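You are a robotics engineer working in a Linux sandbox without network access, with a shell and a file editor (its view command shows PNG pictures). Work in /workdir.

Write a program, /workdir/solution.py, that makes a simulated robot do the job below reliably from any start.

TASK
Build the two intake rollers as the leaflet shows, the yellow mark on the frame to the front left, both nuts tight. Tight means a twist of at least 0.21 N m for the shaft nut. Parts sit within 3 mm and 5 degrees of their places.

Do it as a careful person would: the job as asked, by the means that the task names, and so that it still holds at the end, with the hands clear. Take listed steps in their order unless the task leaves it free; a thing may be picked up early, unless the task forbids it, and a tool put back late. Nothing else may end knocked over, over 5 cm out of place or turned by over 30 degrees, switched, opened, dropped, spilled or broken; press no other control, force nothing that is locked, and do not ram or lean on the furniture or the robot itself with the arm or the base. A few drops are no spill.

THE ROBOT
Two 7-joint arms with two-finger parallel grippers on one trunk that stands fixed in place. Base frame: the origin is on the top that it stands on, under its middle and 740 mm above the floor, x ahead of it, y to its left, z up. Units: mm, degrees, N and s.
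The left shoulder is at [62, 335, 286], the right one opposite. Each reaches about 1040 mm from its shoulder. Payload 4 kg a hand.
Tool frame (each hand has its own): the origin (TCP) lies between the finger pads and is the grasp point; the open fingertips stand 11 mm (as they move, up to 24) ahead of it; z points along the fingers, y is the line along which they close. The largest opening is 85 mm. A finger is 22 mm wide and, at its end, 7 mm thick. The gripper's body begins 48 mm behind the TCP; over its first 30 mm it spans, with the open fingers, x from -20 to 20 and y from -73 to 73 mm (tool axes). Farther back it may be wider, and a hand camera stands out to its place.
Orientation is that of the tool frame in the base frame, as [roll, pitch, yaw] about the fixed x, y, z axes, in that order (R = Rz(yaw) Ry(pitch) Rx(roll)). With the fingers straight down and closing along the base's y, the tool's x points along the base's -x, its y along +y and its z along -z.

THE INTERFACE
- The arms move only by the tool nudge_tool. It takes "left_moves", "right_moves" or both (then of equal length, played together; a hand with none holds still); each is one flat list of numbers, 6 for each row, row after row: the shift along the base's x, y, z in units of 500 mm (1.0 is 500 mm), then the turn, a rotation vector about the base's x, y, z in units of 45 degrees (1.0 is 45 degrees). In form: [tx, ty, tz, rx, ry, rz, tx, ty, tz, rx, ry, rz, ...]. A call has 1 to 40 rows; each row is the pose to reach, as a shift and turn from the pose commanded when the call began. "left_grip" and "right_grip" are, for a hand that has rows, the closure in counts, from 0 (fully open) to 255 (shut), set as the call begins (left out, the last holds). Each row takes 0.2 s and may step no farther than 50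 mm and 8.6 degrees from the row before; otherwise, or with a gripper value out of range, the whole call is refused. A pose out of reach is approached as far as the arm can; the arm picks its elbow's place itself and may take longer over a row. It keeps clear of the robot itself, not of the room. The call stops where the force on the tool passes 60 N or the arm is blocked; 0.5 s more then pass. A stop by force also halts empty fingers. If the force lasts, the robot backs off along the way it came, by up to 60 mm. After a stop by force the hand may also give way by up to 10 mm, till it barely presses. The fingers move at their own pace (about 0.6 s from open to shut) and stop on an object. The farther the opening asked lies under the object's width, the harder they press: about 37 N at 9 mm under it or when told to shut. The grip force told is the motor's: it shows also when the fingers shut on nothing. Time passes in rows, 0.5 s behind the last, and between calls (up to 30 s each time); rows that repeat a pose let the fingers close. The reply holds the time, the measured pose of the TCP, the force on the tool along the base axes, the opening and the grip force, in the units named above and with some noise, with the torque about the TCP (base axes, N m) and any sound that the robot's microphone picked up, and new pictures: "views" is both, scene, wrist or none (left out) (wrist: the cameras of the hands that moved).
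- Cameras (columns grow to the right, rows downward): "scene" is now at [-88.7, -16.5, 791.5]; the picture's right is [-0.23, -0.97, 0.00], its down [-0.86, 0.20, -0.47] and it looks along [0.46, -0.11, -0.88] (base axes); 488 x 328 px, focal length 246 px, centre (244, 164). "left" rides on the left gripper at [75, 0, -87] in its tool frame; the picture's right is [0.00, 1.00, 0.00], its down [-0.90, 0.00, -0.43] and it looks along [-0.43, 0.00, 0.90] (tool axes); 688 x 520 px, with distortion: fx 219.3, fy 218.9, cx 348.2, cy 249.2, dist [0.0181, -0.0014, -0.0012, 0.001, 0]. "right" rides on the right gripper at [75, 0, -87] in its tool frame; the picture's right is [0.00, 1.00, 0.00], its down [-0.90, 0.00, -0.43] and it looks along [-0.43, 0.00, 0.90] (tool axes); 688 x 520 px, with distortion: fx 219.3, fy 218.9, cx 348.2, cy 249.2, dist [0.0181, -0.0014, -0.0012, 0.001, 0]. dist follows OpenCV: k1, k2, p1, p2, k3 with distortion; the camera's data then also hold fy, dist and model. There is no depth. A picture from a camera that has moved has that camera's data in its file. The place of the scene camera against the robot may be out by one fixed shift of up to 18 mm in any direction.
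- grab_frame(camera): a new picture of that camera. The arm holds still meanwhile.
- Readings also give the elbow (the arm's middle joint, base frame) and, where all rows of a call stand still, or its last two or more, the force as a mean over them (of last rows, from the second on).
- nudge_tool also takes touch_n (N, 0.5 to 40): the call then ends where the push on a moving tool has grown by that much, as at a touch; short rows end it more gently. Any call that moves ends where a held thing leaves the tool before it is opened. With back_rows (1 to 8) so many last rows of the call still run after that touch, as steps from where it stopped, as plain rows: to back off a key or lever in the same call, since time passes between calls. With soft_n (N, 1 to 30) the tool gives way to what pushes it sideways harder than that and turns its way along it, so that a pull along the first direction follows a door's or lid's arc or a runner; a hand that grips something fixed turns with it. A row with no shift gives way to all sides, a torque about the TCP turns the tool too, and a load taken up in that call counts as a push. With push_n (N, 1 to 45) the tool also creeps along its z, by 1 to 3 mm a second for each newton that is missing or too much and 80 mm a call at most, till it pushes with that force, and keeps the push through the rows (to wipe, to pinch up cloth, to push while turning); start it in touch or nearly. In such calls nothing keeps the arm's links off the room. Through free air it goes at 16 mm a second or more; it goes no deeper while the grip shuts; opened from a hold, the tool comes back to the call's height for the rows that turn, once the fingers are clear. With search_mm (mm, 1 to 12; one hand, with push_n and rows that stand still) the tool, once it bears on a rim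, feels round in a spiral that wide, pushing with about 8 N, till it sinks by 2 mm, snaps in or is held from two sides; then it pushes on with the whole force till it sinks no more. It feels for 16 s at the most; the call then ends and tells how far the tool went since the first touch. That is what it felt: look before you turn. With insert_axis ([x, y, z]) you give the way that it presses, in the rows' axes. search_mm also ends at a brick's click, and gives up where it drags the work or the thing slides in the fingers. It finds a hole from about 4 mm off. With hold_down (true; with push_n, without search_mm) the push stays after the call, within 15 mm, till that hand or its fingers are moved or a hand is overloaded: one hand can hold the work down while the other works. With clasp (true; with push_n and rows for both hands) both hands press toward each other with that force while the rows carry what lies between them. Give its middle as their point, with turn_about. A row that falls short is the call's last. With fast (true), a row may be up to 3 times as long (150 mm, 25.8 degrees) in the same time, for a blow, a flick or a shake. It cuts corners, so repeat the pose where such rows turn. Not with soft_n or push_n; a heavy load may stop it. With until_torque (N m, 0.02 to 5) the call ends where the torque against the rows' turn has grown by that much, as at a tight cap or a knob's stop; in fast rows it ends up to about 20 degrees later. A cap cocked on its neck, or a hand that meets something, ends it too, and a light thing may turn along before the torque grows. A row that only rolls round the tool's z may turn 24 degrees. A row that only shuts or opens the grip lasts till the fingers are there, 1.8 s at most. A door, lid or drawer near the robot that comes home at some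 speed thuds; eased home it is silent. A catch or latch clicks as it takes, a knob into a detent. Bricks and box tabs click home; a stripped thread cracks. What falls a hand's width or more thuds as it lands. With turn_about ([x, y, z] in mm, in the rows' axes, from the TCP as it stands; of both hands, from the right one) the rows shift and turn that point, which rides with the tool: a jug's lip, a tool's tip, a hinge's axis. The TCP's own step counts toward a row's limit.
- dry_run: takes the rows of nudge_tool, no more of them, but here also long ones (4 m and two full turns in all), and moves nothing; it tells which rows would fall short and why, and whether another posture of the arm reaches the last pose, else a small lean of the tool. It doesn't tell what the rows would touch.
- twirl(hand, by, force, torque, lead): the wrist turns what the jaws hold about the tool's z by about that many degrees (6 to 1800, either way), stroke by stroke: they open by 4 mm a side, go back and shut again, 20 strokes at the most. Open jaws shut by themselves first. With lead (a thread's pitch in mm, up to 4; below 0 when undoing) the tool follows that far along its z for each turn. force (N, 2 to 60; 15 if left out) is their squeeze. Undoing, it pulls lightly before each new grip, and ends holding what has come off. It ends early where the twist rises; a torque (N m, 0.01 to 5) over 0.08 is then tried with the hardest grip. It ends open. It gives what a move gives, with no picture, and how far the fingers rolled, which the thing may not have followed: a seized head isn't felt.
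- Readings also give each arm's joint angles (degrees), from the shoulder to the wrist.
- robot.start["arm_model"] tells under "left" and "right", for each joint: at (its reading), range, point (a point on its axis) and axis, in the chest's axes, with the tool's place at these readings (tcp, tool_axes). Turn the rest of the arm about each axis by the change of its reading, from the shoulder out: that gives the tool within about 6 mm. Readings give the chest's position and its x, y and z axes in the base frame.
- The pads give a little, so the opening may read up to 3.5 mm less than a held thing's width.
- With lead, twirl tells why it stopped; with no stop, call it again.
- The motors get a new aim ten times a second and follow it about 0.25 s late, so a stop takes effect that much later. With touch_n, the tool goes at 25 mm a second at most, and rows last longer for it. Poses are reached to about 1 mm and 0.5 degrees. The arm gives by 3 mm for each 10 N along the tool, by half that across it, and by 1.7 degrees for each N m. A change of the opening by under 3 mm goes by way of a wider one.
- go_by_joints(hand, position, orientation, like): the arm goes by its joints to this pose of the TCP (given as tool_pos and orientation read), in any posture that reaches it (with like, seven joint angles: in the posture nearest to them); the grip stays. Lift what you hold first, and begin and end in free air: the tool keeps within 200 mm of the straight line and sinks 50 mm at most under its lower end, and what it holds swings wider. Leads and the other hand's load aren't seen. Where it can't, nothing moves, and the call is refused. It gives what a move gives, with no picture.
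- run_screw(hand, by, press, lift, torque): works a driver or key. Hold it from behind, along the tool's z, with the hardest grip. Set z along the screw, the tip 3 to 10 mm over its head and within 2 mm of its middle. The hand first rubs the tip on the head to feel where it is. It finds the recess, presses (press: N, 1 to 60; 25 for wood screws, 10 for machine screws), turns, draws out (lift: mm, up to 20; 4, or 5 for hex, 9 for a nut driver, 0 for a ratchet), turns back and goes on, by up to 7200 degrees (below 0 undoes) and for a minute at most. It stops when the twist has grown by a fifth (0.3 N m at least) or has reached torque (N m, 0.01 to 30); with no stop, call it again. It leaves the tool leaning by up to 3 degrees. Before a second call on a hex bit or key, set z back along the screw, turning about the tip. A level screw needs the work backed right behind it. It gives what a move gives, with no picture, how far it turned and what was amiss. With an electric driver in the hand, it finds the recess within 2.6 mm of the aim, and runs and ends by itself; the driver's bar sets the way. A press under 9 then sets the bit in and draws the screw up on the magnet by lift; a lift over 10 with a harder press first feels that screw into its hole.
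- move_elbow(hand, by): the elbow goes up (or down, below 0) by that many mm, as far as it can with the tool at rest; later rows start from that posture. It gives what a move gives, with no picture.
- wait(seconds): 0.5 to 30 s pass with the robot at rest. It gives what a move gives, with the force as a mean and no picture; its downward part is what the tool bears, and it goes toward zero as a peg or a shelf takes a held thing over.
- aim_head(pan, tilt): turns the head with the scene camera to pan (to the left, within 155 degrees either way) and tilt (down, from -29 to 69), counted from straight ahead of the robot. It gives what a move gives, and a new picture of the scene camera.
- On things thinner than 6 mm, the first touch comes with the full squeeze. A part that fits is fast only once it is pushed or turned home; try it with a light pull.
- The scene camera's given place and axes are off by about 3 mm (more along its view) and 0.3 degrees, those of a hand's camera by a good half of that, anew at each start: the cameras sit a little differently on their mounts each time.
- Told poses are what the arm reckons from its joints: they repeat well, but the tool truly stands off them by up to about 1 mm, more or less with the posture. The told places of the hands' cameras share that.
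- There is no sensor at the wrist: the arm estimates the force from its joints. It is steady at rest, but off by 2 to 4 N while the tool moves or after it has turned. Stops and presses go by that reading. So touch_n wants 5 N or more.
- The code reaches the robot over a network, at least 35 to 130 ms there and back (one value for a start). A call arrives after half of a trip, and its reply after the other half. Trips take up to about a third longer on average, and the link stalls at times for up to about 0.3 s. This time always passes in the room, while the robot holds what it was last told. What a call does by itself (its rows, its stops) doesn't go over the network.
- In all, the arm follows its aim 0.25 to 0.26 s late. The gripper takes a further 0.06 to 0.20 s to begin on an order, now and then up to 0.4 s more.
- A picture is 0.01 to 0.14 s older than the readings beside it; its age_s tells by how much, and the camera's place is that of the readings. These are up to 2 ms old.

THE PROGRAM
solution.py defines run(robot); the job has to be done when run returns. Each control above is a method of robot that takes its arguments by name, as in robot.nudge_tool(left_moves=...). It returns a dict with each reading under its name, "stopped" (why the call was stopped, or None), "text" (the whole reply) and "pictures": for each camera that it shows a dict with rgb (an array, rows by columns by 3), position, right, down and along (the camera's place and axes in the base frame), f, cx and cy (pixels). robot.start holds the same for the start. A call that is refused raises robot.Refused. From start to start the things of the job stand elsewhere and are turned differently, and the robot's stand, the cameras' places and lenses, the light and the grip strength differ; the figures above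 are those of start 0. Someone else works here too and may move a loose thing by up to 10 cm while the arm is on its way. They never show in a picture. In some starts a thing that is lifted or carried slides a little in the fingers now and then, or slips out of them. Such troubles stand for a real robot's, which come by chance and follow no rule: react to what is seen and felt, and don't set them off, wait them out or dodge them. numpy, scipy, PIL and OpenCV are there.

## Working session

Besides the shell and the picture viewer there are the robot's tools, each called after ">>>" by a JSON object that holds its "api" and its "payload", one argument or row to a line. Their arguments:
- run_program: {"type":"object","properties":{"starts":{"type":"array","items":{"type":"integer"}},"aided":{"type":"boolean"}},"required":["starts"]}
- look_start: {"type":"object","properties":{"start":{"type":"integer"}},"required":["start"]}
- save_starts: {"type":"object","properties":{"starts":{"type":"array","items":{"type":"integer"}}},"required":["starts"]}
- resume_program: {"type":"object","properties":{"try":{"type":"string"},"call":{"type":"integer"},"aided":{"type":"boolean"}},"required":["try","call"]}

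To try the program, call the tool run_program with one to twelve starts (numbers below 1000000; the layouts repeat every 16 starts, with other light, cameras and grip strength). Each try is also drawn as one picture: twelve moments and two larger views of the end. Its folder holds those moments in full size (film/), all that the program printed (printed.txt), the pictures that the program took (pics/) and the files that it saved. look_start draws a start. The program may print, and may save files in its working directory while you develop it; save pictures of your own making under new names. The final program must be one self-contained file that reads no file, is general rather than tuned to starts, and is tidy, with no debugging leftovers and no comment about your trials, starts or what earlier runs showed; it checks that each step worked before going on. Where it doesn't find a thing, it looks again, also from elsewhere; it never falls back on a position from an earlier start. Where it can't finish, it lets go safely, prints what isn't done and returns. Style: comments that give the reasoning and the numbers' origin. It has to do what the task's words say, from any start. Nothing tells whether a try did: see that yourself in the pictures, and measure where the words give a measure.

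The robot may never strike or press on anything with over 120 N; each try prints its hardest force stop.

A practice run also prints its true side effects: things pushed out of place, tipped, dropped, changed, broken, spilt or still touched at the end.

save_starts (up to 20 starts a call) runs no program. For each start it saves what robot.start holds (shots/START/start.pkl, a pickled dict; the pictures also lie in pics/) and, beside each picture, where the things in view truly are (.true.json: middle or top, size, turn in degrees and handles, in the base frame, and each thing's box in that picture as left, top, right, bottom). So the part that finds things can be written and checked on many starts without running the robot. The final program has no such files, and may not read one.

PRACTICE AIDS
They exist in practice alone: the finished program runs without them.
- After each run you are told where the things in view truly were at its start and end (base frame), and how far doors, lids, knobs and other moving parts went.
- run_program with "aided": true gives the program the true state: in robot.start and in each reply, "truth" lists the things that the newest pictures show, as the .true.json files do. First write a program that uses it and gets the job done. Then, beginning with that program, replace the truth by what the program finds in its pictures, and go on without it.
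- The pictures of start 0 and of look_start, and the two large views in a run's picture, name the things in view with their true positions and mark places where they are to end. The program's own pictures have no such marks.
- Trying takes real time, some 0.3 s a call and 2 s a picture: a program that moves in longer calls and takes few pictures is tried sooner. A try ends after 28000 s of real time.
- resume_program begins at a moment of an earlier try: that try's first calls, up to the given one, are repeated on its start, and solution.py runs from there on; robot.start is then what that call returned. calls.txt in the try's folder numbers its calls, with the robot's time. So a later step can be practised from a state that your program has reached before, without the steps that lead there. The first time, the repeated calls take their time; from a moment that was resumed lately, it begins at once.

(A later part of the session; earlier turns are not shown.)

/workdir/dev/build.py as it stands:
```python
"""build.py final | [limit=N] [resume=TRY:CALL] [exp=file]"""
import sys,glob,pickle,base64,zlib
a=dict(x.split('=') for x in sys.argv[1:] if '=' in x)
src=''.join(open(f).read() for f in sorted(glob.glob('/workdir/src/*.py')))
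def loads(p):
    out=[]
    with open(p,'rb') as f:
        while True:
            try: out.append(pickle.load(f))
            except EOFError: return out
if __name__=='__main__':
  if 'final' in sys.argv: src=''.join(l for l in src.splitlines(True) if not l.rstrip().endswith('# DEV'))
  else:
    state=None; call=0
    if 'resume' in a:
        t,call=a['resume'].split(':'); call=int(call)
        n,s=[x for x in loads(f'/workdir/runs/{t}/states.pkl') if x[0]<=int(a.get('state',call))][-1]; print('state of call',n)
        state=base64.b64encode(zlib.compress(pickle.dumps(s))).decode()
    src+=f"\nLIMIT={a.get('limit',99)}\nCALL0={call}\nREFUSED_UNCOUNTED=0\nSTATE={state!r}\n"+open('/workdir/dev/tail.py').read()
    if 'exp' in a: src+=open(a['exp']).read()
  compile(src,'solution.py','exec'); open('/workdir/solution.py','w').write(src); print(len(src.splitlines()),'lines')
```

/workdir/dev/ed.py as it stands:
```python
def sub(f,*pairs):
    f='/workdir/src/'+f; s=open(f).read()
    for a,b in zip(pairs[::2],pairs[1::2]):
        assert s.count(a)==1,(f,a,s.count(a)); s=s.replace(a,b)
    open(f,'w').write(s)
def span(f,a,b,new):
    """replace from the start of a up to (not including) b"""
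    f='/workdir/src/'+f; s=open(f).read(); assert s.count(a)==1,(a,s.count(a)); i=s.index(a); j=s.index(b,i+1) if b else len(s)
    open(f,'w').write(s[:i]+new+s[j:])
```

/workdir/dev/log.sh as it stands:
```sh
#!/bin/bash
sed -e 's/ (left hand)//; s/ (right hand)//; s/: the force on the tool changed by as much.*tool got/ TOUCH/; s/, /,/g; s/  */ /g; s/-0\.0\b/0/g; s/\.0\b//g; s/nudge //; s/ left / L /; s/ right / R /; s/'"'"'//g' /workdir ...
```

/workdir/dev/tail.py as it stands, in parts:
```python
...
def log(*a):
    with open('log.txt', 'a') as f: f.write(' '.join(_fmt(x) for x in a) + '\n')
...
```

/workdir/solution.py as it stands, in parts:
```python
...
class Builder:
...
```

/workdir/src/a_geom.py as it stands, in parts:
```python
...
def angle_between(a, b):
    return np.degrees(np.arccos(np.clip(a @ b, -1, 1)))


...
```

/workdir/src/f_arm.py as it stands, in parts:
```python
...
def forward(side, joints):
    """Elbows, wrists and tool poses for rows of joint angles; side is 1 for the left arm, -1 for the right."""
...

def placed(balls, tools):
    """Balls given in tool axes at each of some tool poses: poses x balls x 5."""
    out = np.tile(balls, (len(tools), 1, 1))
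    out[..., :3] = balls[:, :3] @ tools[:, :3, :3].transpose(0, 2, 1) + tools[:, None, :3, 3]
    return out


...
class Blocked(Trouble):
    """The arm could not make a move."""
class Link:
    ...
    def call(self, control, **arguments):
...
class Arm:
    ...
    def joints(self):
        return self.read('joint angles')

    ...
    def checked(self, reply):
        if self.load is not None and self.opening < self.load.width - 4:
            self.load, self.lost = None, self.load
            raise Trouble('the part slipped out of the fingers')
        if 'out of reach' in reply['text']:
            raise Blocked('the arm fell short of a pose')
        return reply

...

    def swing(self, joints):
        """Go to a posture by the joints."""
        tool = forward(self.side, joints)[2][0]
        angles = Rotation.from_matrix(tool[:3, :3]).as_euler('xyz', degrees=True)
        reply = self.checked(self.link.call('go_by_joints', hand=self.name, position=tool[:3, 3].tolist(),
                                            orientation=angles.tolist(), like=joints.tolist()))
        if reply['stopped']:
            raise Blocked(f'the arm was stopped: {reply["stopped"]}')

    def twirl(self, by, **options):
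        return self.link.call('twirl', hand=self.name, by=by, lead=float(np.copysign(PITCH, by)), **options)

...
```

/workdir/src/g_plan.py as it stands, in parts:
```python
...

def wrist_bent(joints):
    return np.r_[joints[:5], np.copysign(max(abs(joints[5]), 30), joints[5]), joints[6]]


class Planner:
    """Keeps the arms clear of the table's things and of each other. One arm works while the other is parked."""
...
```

>>> {"api": "run_program", "payload": {
  "starts": [28,17,30,19],
  "aided": true
}}

```text
start 28: the program ran to its end; ended at 733 s after 420 calls; force stops 0; side effects: none; picture: runs/023_start28/film.png
truly, at the start (base frame, mm): long spacer middle [450.0, -264.0, 24.0], turned 23.0 degrees; green intake wheel middle [165.0, -312.0, 10.0], turned 63.0 degrees; short spacer middle [234.0, -349.0, 11.0], turned -50.0 degrees; orange intake wheel middle [807.0, 90.0, 21.0], turned 114.0 degrees; short spacer middle [572.0, -35.0, 18.0], turned -63.0 degrees; green intake wheel middle [644.0, 373.0, 15.0], turned 26.0 degrees; short spacer middle [337.0, -167.0, 18.0], turned -138.0 degrees; short spacer middle [617.0, -85.0, 18.0], turned -10.0 degrees; orange intake wheel middle [506.0, -118.0, 21.0], turned 148.0 degrees; short spacer middle [540.0, -215.0, 11.0], turned 41.0 degrees; green intake wheel middle [251.0, -131.0, 21.0], turned 136.0 degrees; short spacer middle [739.0, 25.0, 18.0], turned 77.0 degrees; orange intake wheel middle [675.0, 131.0, 21.0], turned 81.0 degrees; long spacer middle [460.0, 147.0, 24.0], turned -114.0 degrees; side plate middle [233.0, -255.0, 26.0], turned 135.0 degrees; shaft nut middle [682.0, 293.0, 19.0], turned 45.0 degrees
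truly, at the end (base frame, mm): long spacer middle [450.0, -264.0, 24.0], turned 23.0 degrees; green intake wheel middle [165.0, -312.0, 10.0], turned 63.0 degrees; orange intake wheel middle [807.0, 90.0, 21.0], turned 114.0 degrees; short spacer middle [572.0, -35.0, 18.0], turned -63.0 degrees; green intake wheel middle [644.0, 373.0, 15.0], turned 26.0 degrees; short spacer middle [337.0, -167.0, 18.0], turned -138.0 degrees; short spacer middle [617.0, -85.0, 18.0], turned -10.0 degrees; orange intake wheel middle [506.0, -118.0, 21.0], turned 148.0 degrees; short spacer middle [540.0, -215.0, 11.0], turned 41.0 degrees; green intake wheel middle [251.0, -131.0, 21.0], turned 136.0 degrees; short spacer middle [739.0, 25.0, 18.0], turned 77.0 degrees; orange intake wheel middle [675.0, 131.0, 21.0], turned 81.0 degrees; long spacer middle [460.0, 147.0, 24.0], turned -114.0 degrees; side plate middle [233.0, -255.0, 26.0], turned 135.0 degrees; shaft nut middle [581.0, 194.0, 19.0], turned 71.0 degrees; intake frame middle [484.0, -4.0, 90.0], turned 45.0 degrees
the part slipped out of the fingers
the part slipped out of the fingers
the part slipped out of the fingers
the part slipped out of the fingers
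a finger met something on the way down

start 17: the program ran to its end; ended at 851 s after 545 calls; force stops 0; side effects: none; picture: runs/023_start17/film.png
truly, at the start (base frame, mm): long spacer middle [570.0, 99.0, 24.0], turned 19.0 degrees; green intake wheel middle [420.0, -75.0, 21.0], turned 107.0 degrees; short spacer middle [644.0, 215.0, 18.0], turned -24.0 degrees; orange intake wheel middle [582.0, 419.0, 21.0], turned 140.0 degrees; short spacer middle [697.0, 379.0, 6.0], turned 54.0 degrees; green intake wheel middle [475.0, 539.0, 10.0], turned -94.0 degrees; short spacer middle [634.0, 27.0, 18.0], turned -48.0 degrees; short spacer middle [645.0, 153.0, 18.0], turned -44.0 degrees; orange intake wheel middle [654.0, -68.0, 21.0], turned -111.0 degrees; short spacer middle [477.0, -173.0, 18.0], turned 16.0 degrees; green intake wheel middle [679.0, -203.0, 17.0], turned 147.0 degrees; short spacer middle [349.0, 257.0, 6.0], turned -116.0 degrees; orange intake wheel middle [603.0, 320.0, 21.0], turned 63.0 degrees; long spacer middle [331.0, 300.0, 11.0], turned 91.0 degrees; side plate middle [495.0, -265.0, 26.0], turned -180.0 degrees; shaft nut middle [406.0, 449.0, 19.0], turned -165.0 degrees
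truly, at the end (base frame, mm): long spacer middle [570.0, 99.0, 24.0], turned 19.0 degrees; green intake wheel middle [420.0, -75.0, 21.0], turned 107.0 degrees; short spacer middle [644.0, 215.0, 18.0], turned -24.0 degrees; orange intake wheel middle [582.0, 419.0, 21.0], turned 140.0 degrees; short spacer middle [697.0, 379.0, 6.0], turned 54.0 degrees; green intake wheel middle [475.0, 539.0, 10.0], turned -94.0 degrees; short spacer middle [634.0, 27.0, 18.0], turned -48.0 degrees; short spacer middle [645.0, 153.0, 18.0], turned -44.0 degrees; orange intake wheel middle [654.0, -68.0, 21.0], turned -111.0 degrees; short spacer middle [477.0, -173.0, 18.0], turned 16.0 degrees; green intake wheel middle [679.0, -203.0, 17.0], turned 147.0 degrees; short spacer middle [349.0, 257.0, 6.0], turned -116.0 degrees; orange intake wheel middle [603.0, 320.0, 21.0], turned 63.0 degrees; long spacer middle [331.0, 300.0, 11.0], turned 91.0 degrees; side plate middle [495.0, -265.0, 26.0], turned -180.0 degrees; shaft nut middle [406.0, 449.0, 19.0], turned -165.0 degrees
the part slipped out of the fingers
the part slipped out of the fingers
no hand finds a clear way to it
no hand finds a clear way to it
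no hand finds a clear way to it
no hand finds a clear way to it
EXC Trouble('gave up')

start 30: the program ran to its end; ended at 260 s after 162 calls; force stops 0; side effects: ir nut1 is still touched; picture: runs/023_start30/film.png
truly, at the start (base frame, mm): long spacer middle [688.0, -336.0, 13.0], turned -136.0 degrees; green intake wheel middle [450.0, -345.0, 21.0], turned -88.0 degrees; short spacer middle [658.0, -396.0, 18.0], turned 157.0 degrees; orange intake wheel middle [455.0, 42.0, 21.0], turned -174.0 degrees; short spacer middle [395.0, 313.0, 11.0], turned -5.0 degrees; green intake wheel middle [650.0, 157.0, 21.0], turned -172.0 degrees; short spacer middle [598.0, -227.0, 18.0], turned -113.0 degrees; short spacer middle [402.0, -21.0, 18.0], turned 29.0 degrees; orange intake wheel middle [675.0, -273.0, 18.0], turned -116.0 degrees; short spacer middle [597.0, -129.0, 18.0], turned 0.0 degrees; green intake wheel middle [359.0, -369.0, 19.0], turned 153.0 degrees; short spacer middle [564.0, 310.0, 6.0], turned 142.0 degrees; orange intake wheel middle [659.0, -42.0, 21.0], turned 3.0 degrees; long spacer middle [569.0, 4.0, 24.0], turned 13.0 degrees; side plate middle [495.0, -465.0, 26.0], turned 180.0 degrees; shaft nut middle [444.0, 223.0, 19.0], turned -115.0 degrees
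truly, at the end (base frame, mm): long spacer middle [688.0, -336.0, 13.0], turned -136.0 degrees; green intake wheel middle [450.0, -345.0, 21.0], turned -88.0 degrees; short spacer middle [658.0, -396.0, 18.0], turned 157.0 degrees; orange intake wheel middle [455.0, 42.0, 21.0], turned -174.0 degrees; short spacer middle [395.0, 313.0, 11.0], turned -5.0 degrees; green intake wheel middle [650.0, 157.0, 21.0], turned -172.0 degrees; short spacer middle [598.0, -227.0, 18.0], turned -113.0 degrees; short spacer middle [402.0, -21.0, 18.0], turned 29.0 degrees; orange intake wheel middle [675.0, -273.0, 18.0], turned -116.0 degrees; short spacer middle [597.0, -129.0, 18.0], turned 0.0 degrees; green intake wheel middle [359.0, -369.0, 19.0], turned 153.0 degrees; orange intake wheel middle [659.0, -42.0, 21.0], turned 3.0 degrees; long spacer middle [569.0, 4.0, 24.0], turned 13.0 degrees; side plate middle [495.0, -465.0, 26.0], turned -180.0 degrees; shaft nut middle [444.0, 223.0, 19.0], turned -115.0 degrees; shaft nut middle [425.0, 145.0, 209.0], turned -30.0 degrees
go_by_joints was refused: it found no way there; nothing moved
go_by_joints was refused: it found no way there; nothing moved
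go_by_joints was refused: it found no way there; nothing moved
go_by_joints was refused: it found no way there; nothing moved
go_by_joints was refused: it found no way there; nothing moved
go_by_joints was refused: it found no way there; nothing moved
gave up
go_by_joints was refused: it found no way there; nothing moved
go_by_joints was refused: it found no way there; nothing moved
go_by_joints was refused: it found no way there; nothing moved
go_by_joints was refused: it found no way there; nothing moved
go_by_joints was refused: it found no way there; nothing moved
go_by_joints was refused: it found no way there; nothing moved
EXC Trouble('gave up')

start 19: the program ran to its end; ended at 828 s after 474 calls; force stops 0; side effects: ir nut1 is still touched; picture: runs/023_start19/film.png
truly, at the start (base frame, mm): long spacer middle [679.0, -60.0, 13.0], turned -34.0 degrees; green intake wheel middle [420.0, -75.0, 21.0], turned 107.0 degrees; short spacer middle [550.0, -170.0, 18.0], turned 14.0 degrees; orange intake wheel middle [464.0, 270.0, 21.0], turned 32.0 degrees; short spacer middle [350.0, 445.0, 6.0], turned 79.0 degrees; green intake wheel middle [320.0, 374.0, 10.0], turned 2.0 degrees; short spacer middle [570.0, 152.0, 18.0], turned -71.0 degrees; short spacer middle [581.0, 84.0, 18.0], turned -127.0 degrees; orange intake wheel middle [469.0, -361.0, 10.0], turned 100.0 degrees; short spacer middle [639.0, 115.0, 18.0], turned 13.0 degrees; green intake wheel middle [632.0, -234.0, 21.0], turned 125.0 degrees; short spacer middle [317.0, 528.0, 6.0], turned 104.0 degrees; orange intake wheel middle [556.0, 374.0, 21.0], turned -102.0 degrees; long spacer middle [632.0, 219.0, 24.0], turned -67.0 degrees; side plate middle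 [495.0, -265.0, 26.0], turned -180.0 degrees; shaft nut middle [425.0, 440.0, 19.0], turned 90.0 degrees
truly, at the end (base frame, mm): green intake wheel middle [420.0, -75.0, 21.0], turned 107.0 degrees; orange intake wheel middle [464.0, 270.0, 21.0], turned 32.0 degrees; short spacer middle [350.0, 445.0, 6.0], turned 79.0 degrees; green intake wheel middle [320.0, 375.0, 10.0], turned 2.0 degrees; short spacer middle [570.0, 152.0, 18.0], turned -71.0 degrees; short spacer middle [581.0, 84.0, 18.0], turned -127.0 degrees; orange intake wheel middle [469.0, -361.0, 10.0], turned 100.0 degrees; short spacer middle [639.0, 115.0, 18.0], turned 13.0 degrees; green intake wheel middle [632.0, -234.0, 21.0], turned 125.0 degrees; short spacer middle [317.0, 528.0, 6.0], turned 104.0 degrees; orange intake wheel middle [556.0, 374.0, 21.0], turned -102.0 degrees; long spacer middle [632.0, 219.0, 24.0], turned -67.0 degrees; side plate middle [495.0, -265.0, 26.0], turned -180.0 degrees; shaft nut middle [425.0, 440.0, 19.0], turned 90.0 degrees; shaft nut middle [313.0, 337.0, 220.0], turned -116.0 degrees; intake frame middle [495.0, 90.0, 90.0], turned 90.0 degrees
the part slipped out of the fingers
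no such part is to be seen on the table
go_by_joints was refused: it found no way there; nothing moved
go_by_joints was refused: it found no way there; nothing moved
go_by_joints was refused: it found no way there; nothing moved
go_by_joints was refused: it found no way there; nothing moved
go_by_joints was refused: it found no way there; nothing moved
EXC Trouble('gave up')
```

```bash
cd /workdir; cat > dev/ns.py <<'EOF'
import re,sys
for n in sys.argv[1:]:
    out=[];true='';c=''
    for l in open(f'/workdir/runs/{n}/log.txt'):
        if l[0]=='#': c=l.split()[0]
        if l.startswith('TRUE'): true=re.findall(r'\(\((\S+) (\S+) (\S+)\) (\S+?)\)',l)
        if l.startswith('found'):
            for m in re.finditer(r'nut \[(\S+) (\S+) (\S+)\] (\S+) \S+ ([0-9.]+)',l):
                p=[float(m[i]) for i in (1,2,3)]
                t=min(true,key=lambda t:sum((float(t[i])-p[i])**2 for i in range(3)),default=None)
                d=t and sum((float(t[i])-p[i])**2 for i in range(3))**.5
                out.append('%s:%.0f/%s(%s)'%(c,float(m[4]),(t[3].replace('None','0')+(' d%.0f'%d if d>2.5 else '')) if t and d<25 else '?',m[5][1:]))
        if l.startswith('nut shares') and l.count(' ')>3: out.append('H'+c+l[10:].strip().replace('0.','.'))
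        if l.startswith('=='): out.append(('\n' if 'ROUND' in l else '')+l[3:32].strip())
    print(n,' '.join(out))
EOF
python3 dev/ns.py 023_start28 023_start17 023_start30 023_start19
```

```text
Traceback (most recent call last):
  File "/workdir/dev/ns.py", line 10, in <module>
    t=min(true,key=lambda t:sum((float(t[i])-p[i])**2 for i in range(3)),default=None)
  File "/workdir/dev/ns.py", line 10, in <lambda>
    t=min(true,key=lambda t:sum((float(t[i])-p[i])**2 for i in range(3)),default=None)
                            ~~~^^^^^^^^^^^^^^^^^^^^^^^^^^^^^^^^^^^^^^^^^
  File "/workdir/dev/ns.py", line 10, in <genexpr>
    t=min(true,key=lambda t:sum((float(t[i])-p[i])**2 for i in range(3)),default=None)
                                 ~~~~~^^^^^^
ValueError: could not convert string to float: '(682.00'
```

```bash
cd /workdir && sed -i 's/r.\\(\\((\\S+) (\\S+) (\\S+)\\) (\\S+?)\\).,l)/r"\\(\\(([-0-9.]+) (\\S+) (\\S+)\\) (\\S+?)\\)",l)/' dev/ns.py; python3 dev/ns.py 023_start28 023_start17 023_start30 023_start19
```

```text
023_start28 #21:0/0(.83) H#25(.71 .69 .59 .32) 
ROUND 0 #39:0/0(.93) H#43(.78 .77 .62 .36) #57:90/90(.81) H#61(.68 .48 .40 .49) TROUBLE the part slipped out #70:0/?(.98) #74:0/?(.94) #74:180/180(.88) #78:180/180(.94) #84:180/180(.87) H#88(.75 .51 .69 .54) NOW INVERTED #102:180/180(.90) H#106(.72 .72 .56 .58) #120:90/90(.81) H#124(.67 .36 .59 .27) #138:0/0(.85) H#142(.72 .68 .69 .30) GOT 0 
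ROUND 1 #151:0/?(.91) #151:180/180(.74) #157:180/180(.84) H#161(.64 .49 .42 .52) #175:180/180(.90) H#179(.72 .72 .55 .62) #196:90/90(.86) H#200(.56 .25 .22 .27) TROUBLE the part slipped out #207:0/?(.99) #211:0/?(.98) #215:0/0(.92) #222:0/0(.88) H#226(.72 .72 .70 .30) GOT 1 
ROUND 2 #235:0/?(.98) #235:0/0(.85) #241:0/0(.83) H#245(.74 .58 .74 .28) GOT 2 
ROUND 3 #259:0/0(.93) H#263(.73 .64 .60 .38) #279:90/90(.79) H#283(.65 .41 .32 .36) TROUBLE the part slipped out #298:180/180(.89) #306:180/180(.89) H#310(.77 .45 .45 .51) NOW INVERTED #325:180/180(.87) H#329(.67 .67 .48 .51) TROUBLE the part slipped out #339:0/0(.94) #341:0/0(.95) #341:0/0(.85) #345:0/0(.94) #351:0/0(.83) H#355(.77 .74 .77 .32) GOT 3 
ROUND 4 #364:0/0(.94) #364:0/0(.85) #370:0/0(.81) H#374(.68 .62 .61 .27) GOT 4 
ROUND 5 #383:0/0(.76) #389:0/0(.71) TROUBLE a finger met somethin #395:0/0(.95) #399:0/0(.90) #403:0/0(.95) #403:0/0(.84) #409:0/0(.73) H#413(.86 .75 .58 .31) GOT 5 end 420 real 978
023_start17 #21:0/0(.89) #21:0/0(.85) H#25(.76 .76 .41 .40) 
ROUND 0 #40:0/0(.89) H#44(.62 .61 .49 .33) #60:90/90(.66) H#64(.73 .51 .46 .51) #79:180/180(.84) H#83(.65 .47 .42 .51) NOW INVERTED #97:180/180(.92) H#101(.71 .71 .52 .55) #115:90/90(.80) H#119(.82 .42 .69 .34) #134:0/0(.84) H#138(.82 .63 .65 .31) GOT 0 
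ROUND 1 #147:0/0(.94) #147:0/0(.83) #153:0/0(.85) H#157(.81 .70 .37 .36) GOT 1 
ROUND 2 #166:0/0(.94) #166:0/0(.83) #172:0/0(.82) H#176(.74 .68 .52 .34) GOT 2 
ROUND 3 #190:0/?(.91) H#194(.73 .61 .59 .35) #208:90/90(.80) H#212(.67 .51 .46 .38) #227:180/180(.82) H#231(.72 .53 .40 .51) NOW INVERTED #245:180/180(.91) H#249(.66 .57 .55 .53) #263:90/90(.80) H#267(.82 .82 .58 .32) TROUBLE the part slipped out #274:180/?(.90) #278:180/?(.96) #282:180/180(.91) #290:180/?(.85) H#294(.63 .52 .46 .55) TROUBLE the part slipped out #299:180/?(.88) #307:0/?(.91) TROUBLE no hand finds a clear #311:0/180 d3(.97) #319:180/?(.93) #334:180/?(.86) #349:180/?(.85) #363:180/?(.84) #377:180/?(.86) #391:180/?(.84) #405:0/?(.85) TROUBLE no hand finds a clear #413:180/?(.95) #432:180/?(.85) #447:0/?(.84) TROUBLE no hand finds a clear #455:180/?(.94) #474:180/?(.86) #489:180/?(.84) #503:180/?(.85) #517:180/?(.87) #531:180/?(.85) #545:0/?(.85) TROUBLE no hand finds a clear end 545 real 1124
023_start30 #21:0/0(.90) #21:0/?(.88) H#25(.75 .75 .74 .29) 
ROUND 0 #39:0/0(.89) H#43(.81 .81 .48 .31) #57:90/90(.82) H#61(.65 .37 .35 .48) TROUBLE go_by_joints was refu TROUBLE go_by_joints was refu TROUBLE go_by_joints was refu TROUBLE go_by_joints was refu TROUBLE go_by_joints was refu TROUBLE go_by_joints was refu TROUBLE gave up #86:90/?(.82) H#90(.65 .49 .57 .26) #106:0/0(.84) H#110(.72 .65 .69 .33) GOT 0 
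ROUND 1 #120:180/180(.82) #127:180/180(.86) H#131(.61 .61 .52 .51) #145:90/90(.84) H#149(.52 .29 .35 .14) TROUBLE go_by_joints was refu TROUBLE go_by_joints was refu TROUBLE go_by_joints was refu TROUBLE go_by_joints was refu TROUBLE go_by_joints was refu TROUBLE go_by_joints was refu end 162 real 401
023_start19 #21:0/0(.86) H#25(.70 .68 .54 .31) 
ROUND 0 #39:0/0(.86) H#43(.86 .87 .53 .29) #57:90/90(.72) H#61(.64 .45 .39 .45) #75:180/180(.84) H#79(.72 .46 .73 .47) NOW INVERTED #93:180/180(.85) H#97(.61 .57 .54 .45) #111:90/90(.81) H#115(.77 .36 .59 .25) #130:0/0(.82) H#134(.75 .71 .75 .28) GOT 0 
ROUND 1 #144:0/0(.97) #148:0/?(.88) #148:0/0(.85) #154:0/?(.82) H#158(.71 .68 .70 .32) GOT 1 
ROUND 2 #167:0/0(.95) #167:90/90(.56) #175:90/90(.72) H#179(.56 .36 .37 .45) #192:90/?(.75) H#196(.66 .47 .55 .29) TROUBLE the part slipped out #202:90/90(.67) #206:90/90 d4(.79) #210:90/90 d3(.81) #216:90/90(.74) H#220(.70 .44 .48 .33) #234:0/0(.86) H#238(.69 .40 .42 .37) GOT 2 
ROUND 3 #253:0/0(.88) H#257(.71 .61 .54 .31) #271:90/90(.72) H#275(.68 .42 .33 .32) #290:180/180(.85) H#294(.70 .49 .65 .48) NOW INVERTED #308:180/180(.85) H#312(.61 .58 .50 .51) #326:90/90(.80) H#330(.75 .58 .57 .30) #345:0/0(.80) H#349(.78 .69 .79 .27) GOT 3 
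ROUND 4 #358:0/0(.91) #362:0/0(.94) #366:0/0(.96) #370:0/0(.93) #374:0/0(.92) #378:0/0(.96) #386:0/0(.94) #394:0/0(.95) TROUBLE no such part is to be #439:0/0(.95) #439:0/134 d9(.57) #443:0/0(.97) #443:180/134 d8(.72) #459:180/134 d8(.65) H#463(.42 .32 .46 .42) TROUBLE go_by_joints was refu TROUBLE go_by_joints was refu TROUBLE go_by_joints was refu TROUBLE go_by_joints was refu TROUBLE go_by_joints was refu end 474 real 1062
```

```bash
cd /workdir && dev/log.sh 023_start30 | grep -v TRUE | sed -n '/^#58 /,/^#80 /p;/^#146 /,/^#156 /p' | cut -c1-150; dev/log.sh 023_start19 | grep -v TRUE | sed -n '/^#439 /,/^#470 /p' | cut -c1-150
```

```text
#58 t114 L 2 [2.8 -1 -19.8 -0.3 0.1 -0.2] {left_grip: 126} -> [434.7 145.3 83.7] F [1.9 1.1 2.6] op 42.80
#59 t116 L 9 [-0.2 -0.5 -39.4 0.2 0 -0.2] {touch_n: 8} -> [433.6 144.1 44.9] F [0.2 -1.8 0.6] op 42.80
#60 t118 L 2 [0 0 0 0 0 0] {left_grip: 198} -> [433.7 144 45.1] F [0.5 -1.2 0.3] op 27.70
#61 pic left
nut shares (0.65 0.37 0.35 0.48)
held nut [3.9 -0.2 18.7] moved [0.5 1.2 0] [-1.7 1 0] 0.65
#62 t121 L 9 [0.8 0.8 182.9 0.2 0 0.3] -> [435.2 145.4 228.2] F [0.7 -1.4 0] op 27.70
#63 pic left
nut shares (0.63)
held nut [4 0 18.9] moved [0.2 -0.1 -0.2] [0 0 0] 0.63
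travel L [535.3 116.6 35.1] cost 0.24 [0] (1) [-18 58 -35 66 -27 88 118] [-18 77 -35 65 -18 76 128]
#64 REFUSED go_by_joints go_by_joints was refused: it found no way there; nothing moved
== TROUBLE go_by_joints was refused: it found no way there; nothing moved
#65 pic left
nut shares (0.62)
held nut [4.1 -0.2 19.1] moved [-0.2 0.1 -0.2] [0 0 0] 0.62
travel L [535.2 116.9 35.1] cost 0.24 [0] (1) [-18 58 -35 66 -27 88 118] [-18 77 -35 65 -18 76 128]
#66 REFUSED go_by_joints go_by_joints was refused: it found no way there; nothing moved
== TROUBLE go_by_joints was refused: it found no way there; nothing moved
#67 pic left
nut shares (0.60)
held nut [4 -0.2 19] moved [0 0 0.1] [0 0 0] 0.60
travel L [535.1 116.8 35.1] cost 0.24 [0] (1) [-18 58 -35 66 -27 88 118] [-18 77 -35 65 -18 76 128]
#68 REFUSED go_by_joints go_by_joints was refused: it found no way there; nothing moved
== TROUBLE go_by_joints was refused: it found no way there; nothing moved
#69 pic left
nut shares (0.63)
held nut [4 -0.2 19] moved [0 0 0] [0 0 0] 0.63
travel L [535.2 116.8 35.1] cost 0.24 [0] (1) [-18 58 -35 66 -27 88 118] [-18 77 -35 65 -18 76 128]
#70 REFUSED go_by_joints go_by_joints was refused: it found no way there; nothing moved
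== TROUBLE go_by_joints was refused: it found no way there; nothing moved
#71 pic left
nut shares (0.63)
held nut [4 -0.2 19.1] moved [0 0 0] [0 0 0] 0.63
travel L [535.2 116.8 35.1] cost 0.24 [0] (1) [-18 58 -35 66 -27 88 118] [-18 77 -35 65 -18 76 128]
#72 REFUSED go_by_joints go_by_joints was refused: it found no way there; nothing moved
== TROUBLE go_by_joints was refused: it found no way there; nothing moved
#73 pic left
nut shares (0.62)
held nut [4 -0.2 19] moved [0 0 0] [0 0 0] 0.62
travel L [535.2 116.8 35.1] cost 0.24 [0] (1) [-18 58 -35 66 -27 88 118] [-18 77 -35 65 -18 76 128]
#74 REFUSED go_by_joints go_by_joints was refused: it found no way there; nothing moved
== TROUBLE go_by_joints was refused: it found no way there; nothing moved
== TROUBLE gave up
#75 pic left
nut shares (0.63)
held nut [4 -0.2 19] moved [0 0 0] [0 0 0] 0.63
travel L [428.5 143.2 47.2] cost 0.00 [0] (2) [13 26 0 93 -20 74 -53] [13 42 0 104 -26 48 -41]
#76 t126 L 3 [-6.7 -2.2 -0.2 -0.3 0 -11.5] -> [427.7 142.8 227.9] F [1.3 -1.8 1.3] op 27.70
#77 t128 L 5 [0.8 0.4 -120.7 -0.1 0.1 -0.3] -> [428.3 143 106.5] F [0.9 -1.1 0] op 27.70
#78 t131 L 14 [0.2 0.2 -60.3 0.3 -0.3 -0.2] {touch_n: 8} -> [429.1 143.4 46.5] F [-0.5 -0.1 -0.3] op 27.70
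#79 t132 L 2 [0 0 0 0 0 0] {left_grip: 138} -> [429.1 143.4 46.6] F [-0.5 -0.1 0.2] op 38.90
#80 t133 L 3 [0 0 30 0 0 0] -> [429.7 143.2 76.4] F [-0.8 0.4 -1.8] op 38.90
#146 t250 L 2 [-3.3 3.1 -19.8 0 -0.1 -0.1] {left_grip: 126} -> [428.2 148.7 84.7] F [2.6 2.5 3.6] op 42.80
#147 t253 L 10 [-0.4 0.6 -40.4 0 -0.1 -0.1] {touch_n: 8} -> [427.6 149.5 44.4] F [0.4 -1.9 -0.7] op 42.80
#148 t255 L 2 [0 0 0 0 0 0] {left_grip: 198} -> [427.6 149.5 44.6] F [0.5 -1.8 -0.8] op 27.70
#149 pic left
nut shares (0.52 0.29 0.35 0.14)
held nut [2.4 -0.6 18.8] moved [0 1.3 0] [-0.2 0.1 0] 0.52
#150 t257 L 9 [0.2 -0.2 183.4 0.1 0.2 0.3] -> [427.5 149.5 228.4] F [1.9 -0.4 -2.4] op 27.70
#151 pic left
nut shares (0.59)
held nut [2.7 -0.6 19.4] moved [0.1 0 -0.7] [0 0 0] 0.59
travel L [534.7 116.7 35.1] cost 0.24 [0] (1) [-18 58 -35 66 -27 88 118] [-18 77 -35 66 -18 76 128]
#152 REFUSED go_by_joints go_by_joints was refused: it found no way there; nothing moved
== TROUBLE go_by_joints was refused: it found no way there; nothing moved
#153 pic left
nut shares (0.58)
held nut [2.8 -0.5 19.6] moved [0 0 -0.2] [0 0 0] 0.58
travel L [534.8 116.9 35.1] cost 0.24 [0] (1) [-18 58 -35 66 -27 88 118] [-18 77 -35 65 -18 76 128]
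#154 REFUSED go_by_joints go_by_joints was refused: it found no way there; nothing moved
== TROUBLE go_by_joints was refused: it found no way there; nothing moved
#155 pic left
nut shares (0.53)
held nut [2.8 -0.5 19.7] moved [0.1 0 -0.1] [0 0 0] 0.53
travel L [535 116.9 35.1] cost 0.24 [0] (1) [-18 58 -35 66 -27 88 118] [-18 77 -35 65 -18 76 128]
#156 REFUSED go_by_joints go_by_joints was refused: it found no way there; nothing moved
#439 pic right
board [1.3 0.6] 0.77
found ((green [321.7 374.5 9.5] 0.00 4.43 1.02) (orange [557 373.7 21.5] 0.00 19.71 1.03) (orange [465.1 269.9 21.5] 0.00 33.00 1.00) (nut [426.1 439.
travel R [405.9 216.8 216.6] cost 32.00 [0] (2 2) [53 42 0 62 -11 66 47] [53 42 0 63 -11 64 47]
#440 t782 R 2 [0 0 11.3 0 0 0] -> [449.3 199.6 228.7] F [-1.9 2.9 -2] op 85.20
#441 t783 R 3 [-43.4 17.2 -0.7 -0.4 -0.3 -0.1] -> [405.1 216.6 227.9] F [-0.9 0.8 -0.8] op 85.20
#442 t784 R 2 [0.8 0.2 -11.3 0.1 0.2 0.1] {right_grip: 0} -> [406.4 216.6 215.8] F [-0.9 2.3 -1.9] op 85.20
#443 pic right
board [-0.4 3.4] 0.93
found ((green [321.4 374.2 9.5] 0.00 4.35 1.01) (orange [556.9 373.3 21.5] 0.00 19.39 1.03) (orange [464.9 269.5 21.5] 0.00 33.06 1.00) (nut [425.9 43
#444 t787 R 2 [0 0 12.2 0 0 0] -> [406.2 216.7 228.6] F [-0.3 2.2 -1.7] op 85.20
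#445 t790 go_by R -> [661.9 -267.3 302] F [-1.4 1.2 -0.1] op 85.20 [0.5 -0.1 1.2 0.2 -0.9 -0.1 0.8]
#446 t793 go_by R -> [446 -724 361.4] F [-3.2 2.6 1.2] op 85.20 [0.1 -0.1 0.4 0 -0.3 0 0.6]
travel L [584.6 411.5 216.6] cost 32.00 [0] (1 1) [-18 33 0 78 -16 70 95] [-18 34 0 79 -16 68 96]
#447 t797 go_by L -> [287.9 826 290.6] F [-1.2 1 0.2] op 85.20 [-0.1 -0.1 0.1 0.2 -0.2 0 0.2]
#448 t800 go_by L -> [584.6 411.4 227.8] F [0.2 2.4 0.3] op 85.20 [-0.7 -0.1 -1 0.1 0.7 -0.3 -0.2]
#449 t801 L 2 [0 0.1 -11.2 -0.1 0.1 0.2] {left_grip: 0} -> [584.5 411.8 216.6] F [0.2 0.7 0] op 85.20
#450 pic left
board [-3.3 -0.3] 0.97
found ((orange [555.2 373.6 21.5] 0.00 19.54 1.10) (orange [463.8 269.8 21.5] 0.00 33.01 1.07) (short [569.6 152.6 18.3] 0.00 0.29 1.02) (long [631.1 
#451 t804 L 2 [0 0 11.4 0 0 0] -> [584.5 411.7 228.3] F [-0.6 0.3 -0.8] op 85.20
#452 t806 go_by L -> [465.8 708.1 366.7] F [-0.9 1.2 -0.4] op 85.20 [0.1 -0.1 0.5 0.1 -0.6 0.1 0.6]
travel R [311.7 325.7 23] cost 80.00 [19.7] (1 1 1) [60 37 0 106 46 -30 -30] [60 63 0 104 28 -51 -7]
#453 t809 go_by R -> [705.4 -442.7 302.4] F [-2.7 2.9 1.9] op 85.20 [0.1 0 0.1 0 0.3 0.1 -0.4]
#454 t812 go_by R -> [472.2 247.4 241.6] F [1.9 0.4 1.6] op 85.20 [-1.1 0.1 -1.5 0.2 -2.4 0.5 2.8]
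#455 t813 go_by R -> [309.9 326.4 228.2] F [0.4 2 -0.2] op 85.20 [-1.7 0 -2.8 0 -1.7 1.1 2.5]
#456 t815 R 6 [-6.5 -80.3 -145.2 -0.1 -0.1 0.2] {right_grip: 126} -> [305.4 245.2 82.5] F [2.9 1.8 0.1] op 42.80
#457 pic right
#458 t816 R 4 [6.3 80.5 0.5 0.2 0 0.1] -> [311.3 325.8 83.5] F [2.3 0.2 0.5] op 42.80
#459 pic right
board [1.5 -1] 0.76
found ((green [320.6 374.2 9.5] 0.00 4.20 0.93) (nut [314.2 336 7] 180.00 59.95 0.65))
travel R [315.6 323 23] cost 86.26 [19.3] () [53 40 0 99 73 -39 -46] [53 64 0 98 52 -50 -16]
#460 t820 R 3 [4.3 -2.8 -20.5 0 -0.1 11.8] {right_grip: 126} -> [316.1 323.1 62.4] F [1.4 1.3 2.1] op 42.80
#461 t822 R 9 [-0.5 -0.1 -39.4 0 0.2 -0.1] {touch_n: 8} -> [315.6 322.7 23.3] F [1.3 0.6 -1.2] op 42.80
#462 t823 R 2 [0 0 0 0 0 0] {right_grip: 198} -> [315.6 322.7 23.6] F [1.8 1.3 -0.7] op 27.60
#463 pic right
nut shares (0.42 0.32 0.46 0.42)
held nut [-8.9 0.2 18.7] moved [0.3 -1 0] [4.5 0.5 0] 0.42
#464 t826 R 10 [0 0.3 204.4 -0.1 0.2 -0.1] -> [315 323.2 228.4] F [0.7 -0.7 -3.8] op 27.60
#465 pic right
nut shares (0.34)
held nut [-7.9 0.5 18.1] moved [0.3 0 1.1] [0 0 0] 0.34
travel R [417.2 345.3 41.1] cost 0.00 [0] (1) [76 51 35 55 146 -54 15] [78 64 35 66 128 -35 30]
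#466 REFUSED go_by_joints go_by_joints was refused: it found no way there; nothing moved
== TROUBLE go_by_joints was refused: it found no way there; nothing moved
#467 pic right
nut shares (0.38)
held nut [-8.9 0.4 18.7] moved [-0.2 0 -1.1] [0 0 0] 0.38
travel R [416.5 344.4 41.1] cost 0.00 [0] (1) [76 51 35 55 146 -54 15] [78 64 35 66 128 -35 30]
#468 REFUSED go_by_joints go_by_joints was refused: it found no way there; nothing moved
== TROUBLE go_by_joints was refused: it found no way there; nothing moved
#469 pic right
nut shares (0.34)
held nut [-8.5 0.2 18.4] moved [-0.2 0 0.5] [0 0 0] 0.34
travel R [416.6 344.9 41.1] cost 0.00 [0] (1) [76 51 35 55 146 -54 15] [78 64 35 66 128 -35 30]
#470 REFUSED go_by_joints go_by_joints was refused: it found no way there; nothing moved
```

```bash
cd /workdir && dev/log.sh 023_start17 | sed -n '/^#294 /,/^#350 /p' | grep -E "travel|found|TROU|TRUE|pic|held"| cut -c1-150; python3 dev/rp.py 3 0.9 - 023_start17:311,319,405 023_start19:439,443,459
```

```text
#294 pic right
held nut [-8.4 1.1 19.2] moved [0.8 0.7 0] [0.2 0.2 0] 0.63
TRUE (((406.00 449.00 19.00) 0))
== TROUBLE the part slipped out of the fingers
travel R [572.5 39.7 216.6] cost 32.00 [0] (1) [29 49 0 48 -15 84 93] [29 49 0 49 -15 82 94]
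#299 pic right
TRUE (((406.00 449.00 19.00) 0))
found ((green [421.1 -74.7 21.5] 0.00 48.53 1.02) (orange [603.5 318.7 21.5] 0.00 3.97 1.04) (orange [654.6 -67.9 21.5] 0.00 10.53 0.99) (nut [469.9 5
travel R [628 -9.2 216.6] cost 32.00 [0] (2 2) [23 48 0 49 -15 79 76] [23 48 0 51 -15 77 76]
#303 pic right
TRUE (((406.00 449.00 19.00) 0) ((468.00 58.00 33.00) 180))
found ((green [421 -75.3 21.5] 0.00 49.04 1.00) (orange [654.6 -68.3 21.5] 0.00 10.27 0.95) (short [645.6 152.1 18.3] 0.00 0.26 0.94) (short [644.7 21
travel R [447.5 4.3 216.6] cost 32.00 [0] (2 2) [32 30 0 82 -16 68 95] [32 31 0 84 -16 66 95]
#307 pic right
TRUE (((406.00 449.00 19.00) 0))
found ((green [420.6 -74.8 21.5] 0.00 48.97 0.97) (nut [468 56.9 35] 0.00 60.00 0.91) (short [350.1 255.9 6.3] 0.00 0.24 0.95) (long [570.1 98.3 24.7]
== TROUBLE no hand finds a clear way to it
travel R [533 26.9 216.6] cost 32.00 [0] (2) [30 37 0 70 -15 67 71] [30 38 0 71 -15 66 72]
#311 pic right
TRUE (((406.00 449.00 19.00) 0) ((468.00 58.00 33.00) 180))
found ((nut [470 57.5 35] 0.00 59.48 0.97) (short [644.4 214.1 18.4] 0.00 0.19 0.96) (short [350.1 256.6 6.3] 0.00 59.71 0.95) (short [645.2 152.2 18.
travel R [626.7 -9.2 216.6] cost 32.00 [0] (2 2) [23 48 0 50 -15 78 76] [23 48 0 51 -15 77 76]
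#315 pic right
TRUE (((406.00 449.00 19.00) 0) ((468.00 58.00 33.00) 180))
found ((green [420.9 -75.3 21.5] 0.00 48.82 0.98) (orange [654.6 -68.4 21.5] 0.00 10.52 0.95) (short [644.4 214 18.4] 0.00 59.11 0.94) (short [645.4 1
travel R [446.2 4.3 216.6] cost 32.00 [0] (2 2) [32 30 0 83 -16 67 94] [32 31 0 84 -16 66 95]
#319 pic right
TRUE (((406.00 449.00 19.00) 0))
found ((green [420.8 -74.8 21.5] 0.00 48.81 0.97) (nut [468.6 57.5 35] 180.00 0.00 0.93) (short [350.1 256.6 6.3] 0.00 0.05 0.93) (long [570.3 98.8 24
travel R [475.2 46.2 51] cost 80.00 [142.4] (2 1) [14 49 0 78 -59 85 129] [14 67 0 78 -61 76 145]
#323 pic right
TRUE (((406.00 449.00 19.00) 0))
#325 pic right
TRUE (((406.00 449.00 19.00) 0))
found ()
found ((long [570.5 97.7 24.7] 0.00 59.40 0.86))
travel R [518.6 -29 216.6] cost 32.00 [0] (2 1 1) [25 37 0 71 -16 74 100] [25 37 0 73 -16 72 100]
#330 pic right
TRUE (((406.00 449.00 19.00) 0))
found ((green [421 -74.8 21.5] 0.00 48.60 1.02) (short [644.4 214.3 18.4] 0.00 0.32 0.95) (short [645.3 152.4 18.3] 0.00 59.75 0.92) (short [634.7 27.
travel R [447.4 4.3 216.6] cost 32.00 [0] (2 2) [32 30 0 82 -16 68 95] [32 31 0 84 -16 66 95]
#334 pic right
TRUE (((406.00 449.00 19.00) 0))
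found ((green [421 -74.8 21.5] 0.00 48.53 0.96) (nut [468.9 57.4 35] 180.00 60.00 0.86) (short [350.2 256.3 6.3] 0.00 0.05 0.93) (long [570.3 98.5 24.
travel R [475.5 46.1 51] cost 80.00 [139.7] (2 2) [14 49 0 78 -59 85 129] [14 67 0 78 -61 76 145]
#338 pic right
TRUE (((406.00 449.00 19.00) 0))
#340 pic right
TRUE (((406.00 449.00 19.00) 0))
found ()
found ((long [570.6 98.1 24.7] 0.00 0.12 0.86))
travel R [518.9 -29.1 216.6] cost 32.00 [0] (2 1 1) [25 37 0 71 -16 74 100] [25 37 0 73 -16 72 100]
#345 pic right
TRUE (((406.00 449.00 19.00) 0))
found ((green [421.1 -74.9 21.5] 0.00 48.54 1.02) (short [644.5 214.1 18.3] 0.00 1.11 0.93) (short [634.7 26.8 18.4] 0.00 59.99 0.92) (short [645.7 15
travel R [447.4 4.3 216.6] cost 32.00 [0] (2 2) [32 30 0 82 -16 68 95] [32 31 0 84 -16 66 95]
#349 pic right
TRUE (((406.00 449.00 19.00) 0))
found ((green [420.9 -75 21.5] 0.00 48.42 0.98) (nut [468.7 57.4 35] 180.00 0.00 0.85) (short [350.2 256.4 6.3] 0.00 0.33 0.94) (long [570.2 98.8 24.7
travel R [475.3 46 51] cost 80.00 [145.2] (2 2) [14 49 0 78 -59 85 129] [14 67 0 78 -61 76 145]
```

View /workdir/dev/a.png

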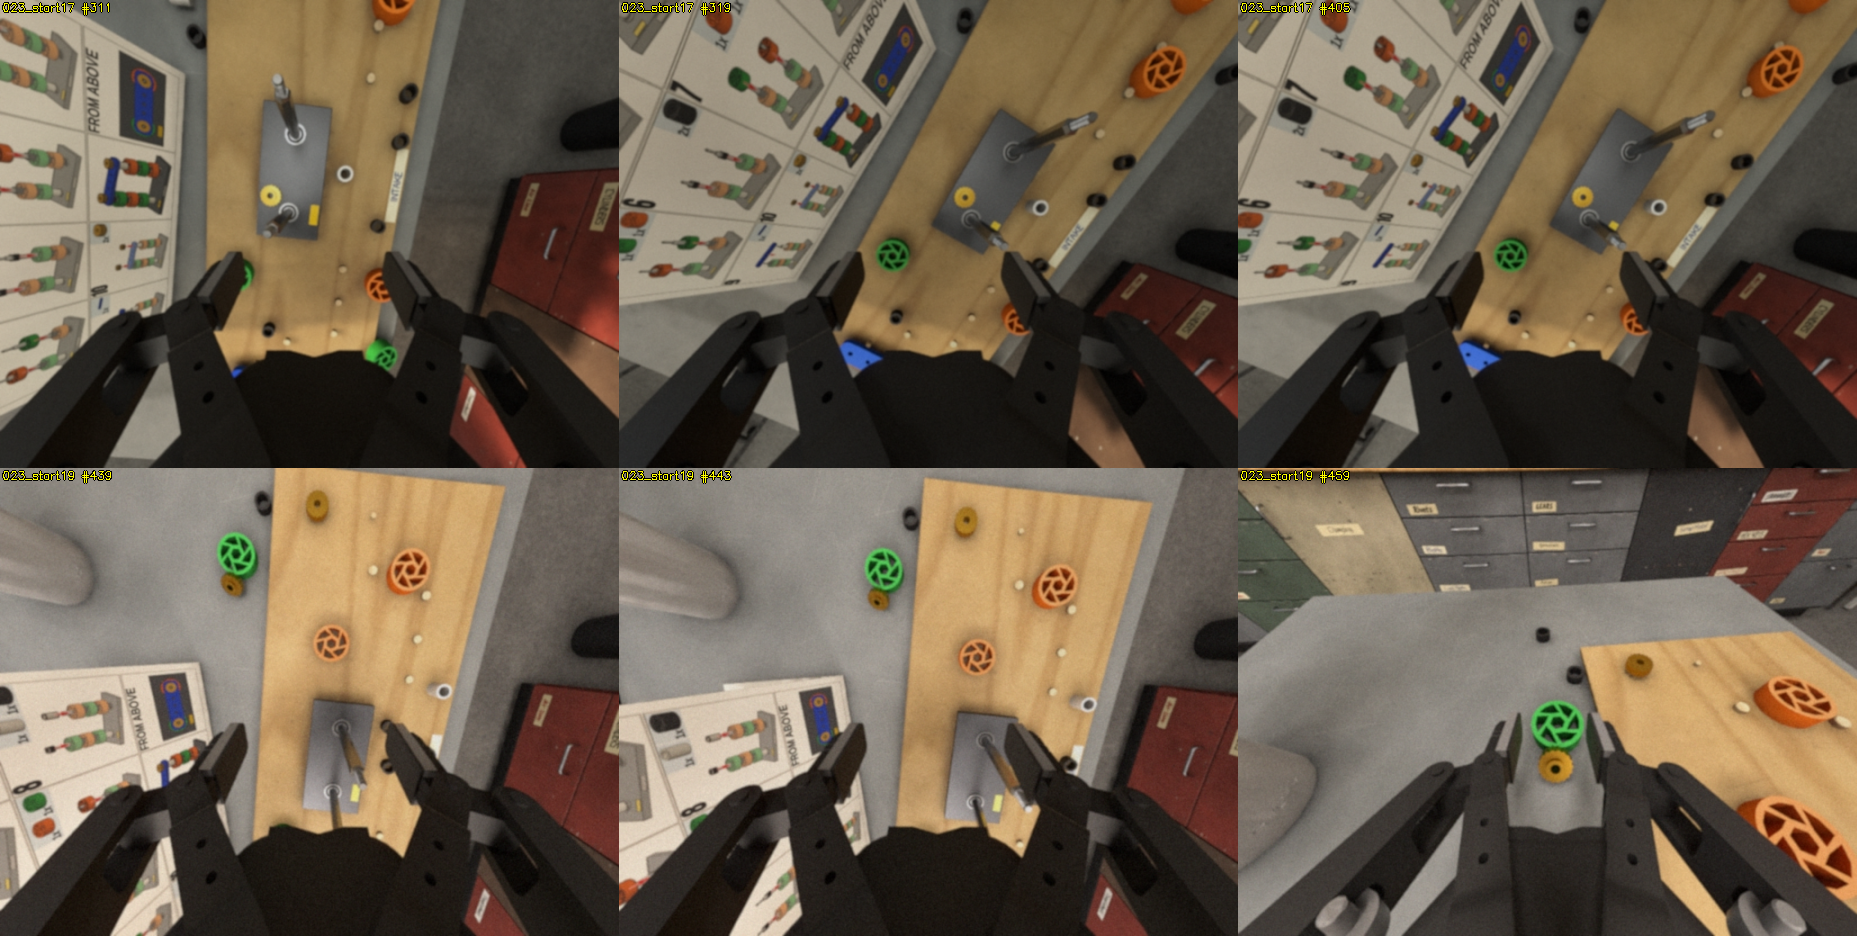

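```bash
cd /workdir/dev && cat > t25.py <<'EOF'
from rp import *
rows=[]
for d in sorted(glob.glob('/workdir/runs/02[0-3]_*')+glob.glob('/workdir/runs/01[5-7]_*')):
    if not os.path.exists(d+'/replies.pkl'): continue
    rs=loads(d+'/replies.pkl'); cur={}; last=None
    for name,k,r in rs:
        if name=='go_by_joints':
            h=k['hand']; sd=1 if h=='left' else -1; a=np.array(cur[h+'_joint angles']); b=np.array(k['like'])
            loaded=cur[h+'_grip_force']>5
            T=forward(sd,np.linspace(a,b,30))[2]; g=T[:,2,:3]
            d0=np.array([angle_between(x,g[0]) for x in g]); d1=np.array([angle_between(x,g[-1]) for x in g])
            z=np.degrees(np.arccos(-g[:,2]))
            row=(isinstance(r,str),loaded,round(d0[-1]),round(d0.max()),round((d0+d1).max()-d0[-1]),round(z.max()),round(np.abs(a-b).max()))
            if row!=last and (row[0] or (loaded and (row[3]>35 or row[4]>30))): rows.append(row+(os.path.basename(d),))
            last=row
        if not isinstance(r,str): cur.update(r)
print('refused loaded endtilt maxtilt detour maxlean far')
rows=sorted(set(rows),key=lambda r:(r[0],r[3]))
print(len(rows))
for r in [r for r in rows if not r[0]][-22:]+[r for r in rows if r[0]]: print(*r)
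EOF
python3 t25.py
```

```text
/workdir/dev/t25.py:12: RuntimeWarning: invalid value encountered in arccos
  z=np.degrees(np.arccos(-g[:,2]))
Traceback (most recent call last):
  File "/workdir/dev/t25.py", line 13, in <module>
    row=(isinstance(r,str),loaded,round(d0[-1]),round(d0.max()),round((d0+d1).max()-d0[-1]),round(z.max()),round(np.abs(a-b).max()))
                                                                                            ~~~~~^^^^^^^^^
ValueError: cannot convert float NaN to integer
```

```bash
cd /workdir/dev && sed -i 's/np.arccos(-g\[:,2\])/np.arccos(np.clip(-g[:,2],-1,1))/' t25.py && python3 t25.py
```

```text
refused loaded endtilt maxtilt detour maxlean far
87
False True 55 55 1 62 62 023_start28
False True 55 55 0 55 50 023_start28
False True 55 55 1 62 42 023_start30
False True 55 55 6 55 63 023_start28
False True 55 55 1 55 53 023_start28
False True 55 55 5 55 50 023_start17
False True 57 57 3 73 98 017_start26
False True 58 58 1 62 44 023_start19
False True 58 58 5 98 105 017_start26
False True 62 62 2 62 65 020_start17
False True 63 63 2 62 65 021_start17
False True 66 66 0 62 33 023_start28
False True 70 70 1 66 58 017_start27
False True 74 74 4 62 102 023_start19
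False True 78 78 6 62 95 023_start19
False True 84 84 34 62 210 023_start28
False True 84 84 35 62 200 023_start19
False True 84 84 32 62 180 023_start19
False True 84 84 33 62 210 023_start28
False True 84 84 33 62 226 021_start28
False True 84 84 28 62 149 020_start16
False True 84 84 17 62 99 023_start28
True True 17 19 10 60 79 017_start26
True True 22 22 8 74 58 017_start27
True True 26 26 0 66 46 017_start26
True True 30 30 3 66 68 017_start26
True True 35 35 15 74 91 017_start26
True True 36 40 12 63 77 017_start27
True True 37 47 29 62 129 017_start27
True True 84 84 31 62 178 023_start30
True True 84 84 31 62 179 023_start30
True True 90 90 28 62 72 023_start19
```

```bash
cd /workdir && cat > /tmp/e.py <<'EOF'
import sys; sys.path.insert(0,'/workdir/dev')
from ed import *
span('f_arm.py','    def swing(self','    def twirl','''    def swing(self, joints, splits=2):
        """Go to a posture by the joints; where the robot won't take that way at once, in halves."""
        tool = forward(self.side, joints)[2][0]
        angles = Rotation.from_matrix(tool[:3, :3]).as_euler('xyz', degrees=True)
        try:
            reply = self.link.call('go_by_joints', hand=self.name, position=tool[:3, 3].tolist(),
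                                   orientation=angles.tolist(), like=joints.tolist())
        except Blocked:
            if not splits:
                raise
            for stop in (wrist_bent((self.joints + joints) / 2), joints):
                self.swing(stop, splits - 1)
            return
        if self.checked(reply)['stopped']:
            raise Blocked(f'the arm was stopped: {reply["stopped"]}')

''')
w='''def wrist_bent(joints):
    return np.r_[joints[:5], np.copysign(max(abs(joints[5]), 30), joints[5]), joints[6]]


'''
sub('g_plan.py',w,''); sub('f_arm.py','def placed(',w+'def placed(')
EOF
python3 /tmp/e.py
cat > dev/exp4.py <<'EOF'

def experiment(robot):
    b = Builder(robot); arm = b.arms[0]; q = arm.joints
    log(q)
    arm.swing(np.array([-18, 58, -35, 66, -27, 88, 118.]))
    arm.swing(q)
    arm.swing(np.array([10, 40, 0, 100, 10, -25, 0.]))
EOF
python3 dev/build.py exp=dev/exp4.py; sed -i 's/^CALL0=0/CALL0=63/' solution.py
```

```text
2114 lines
```

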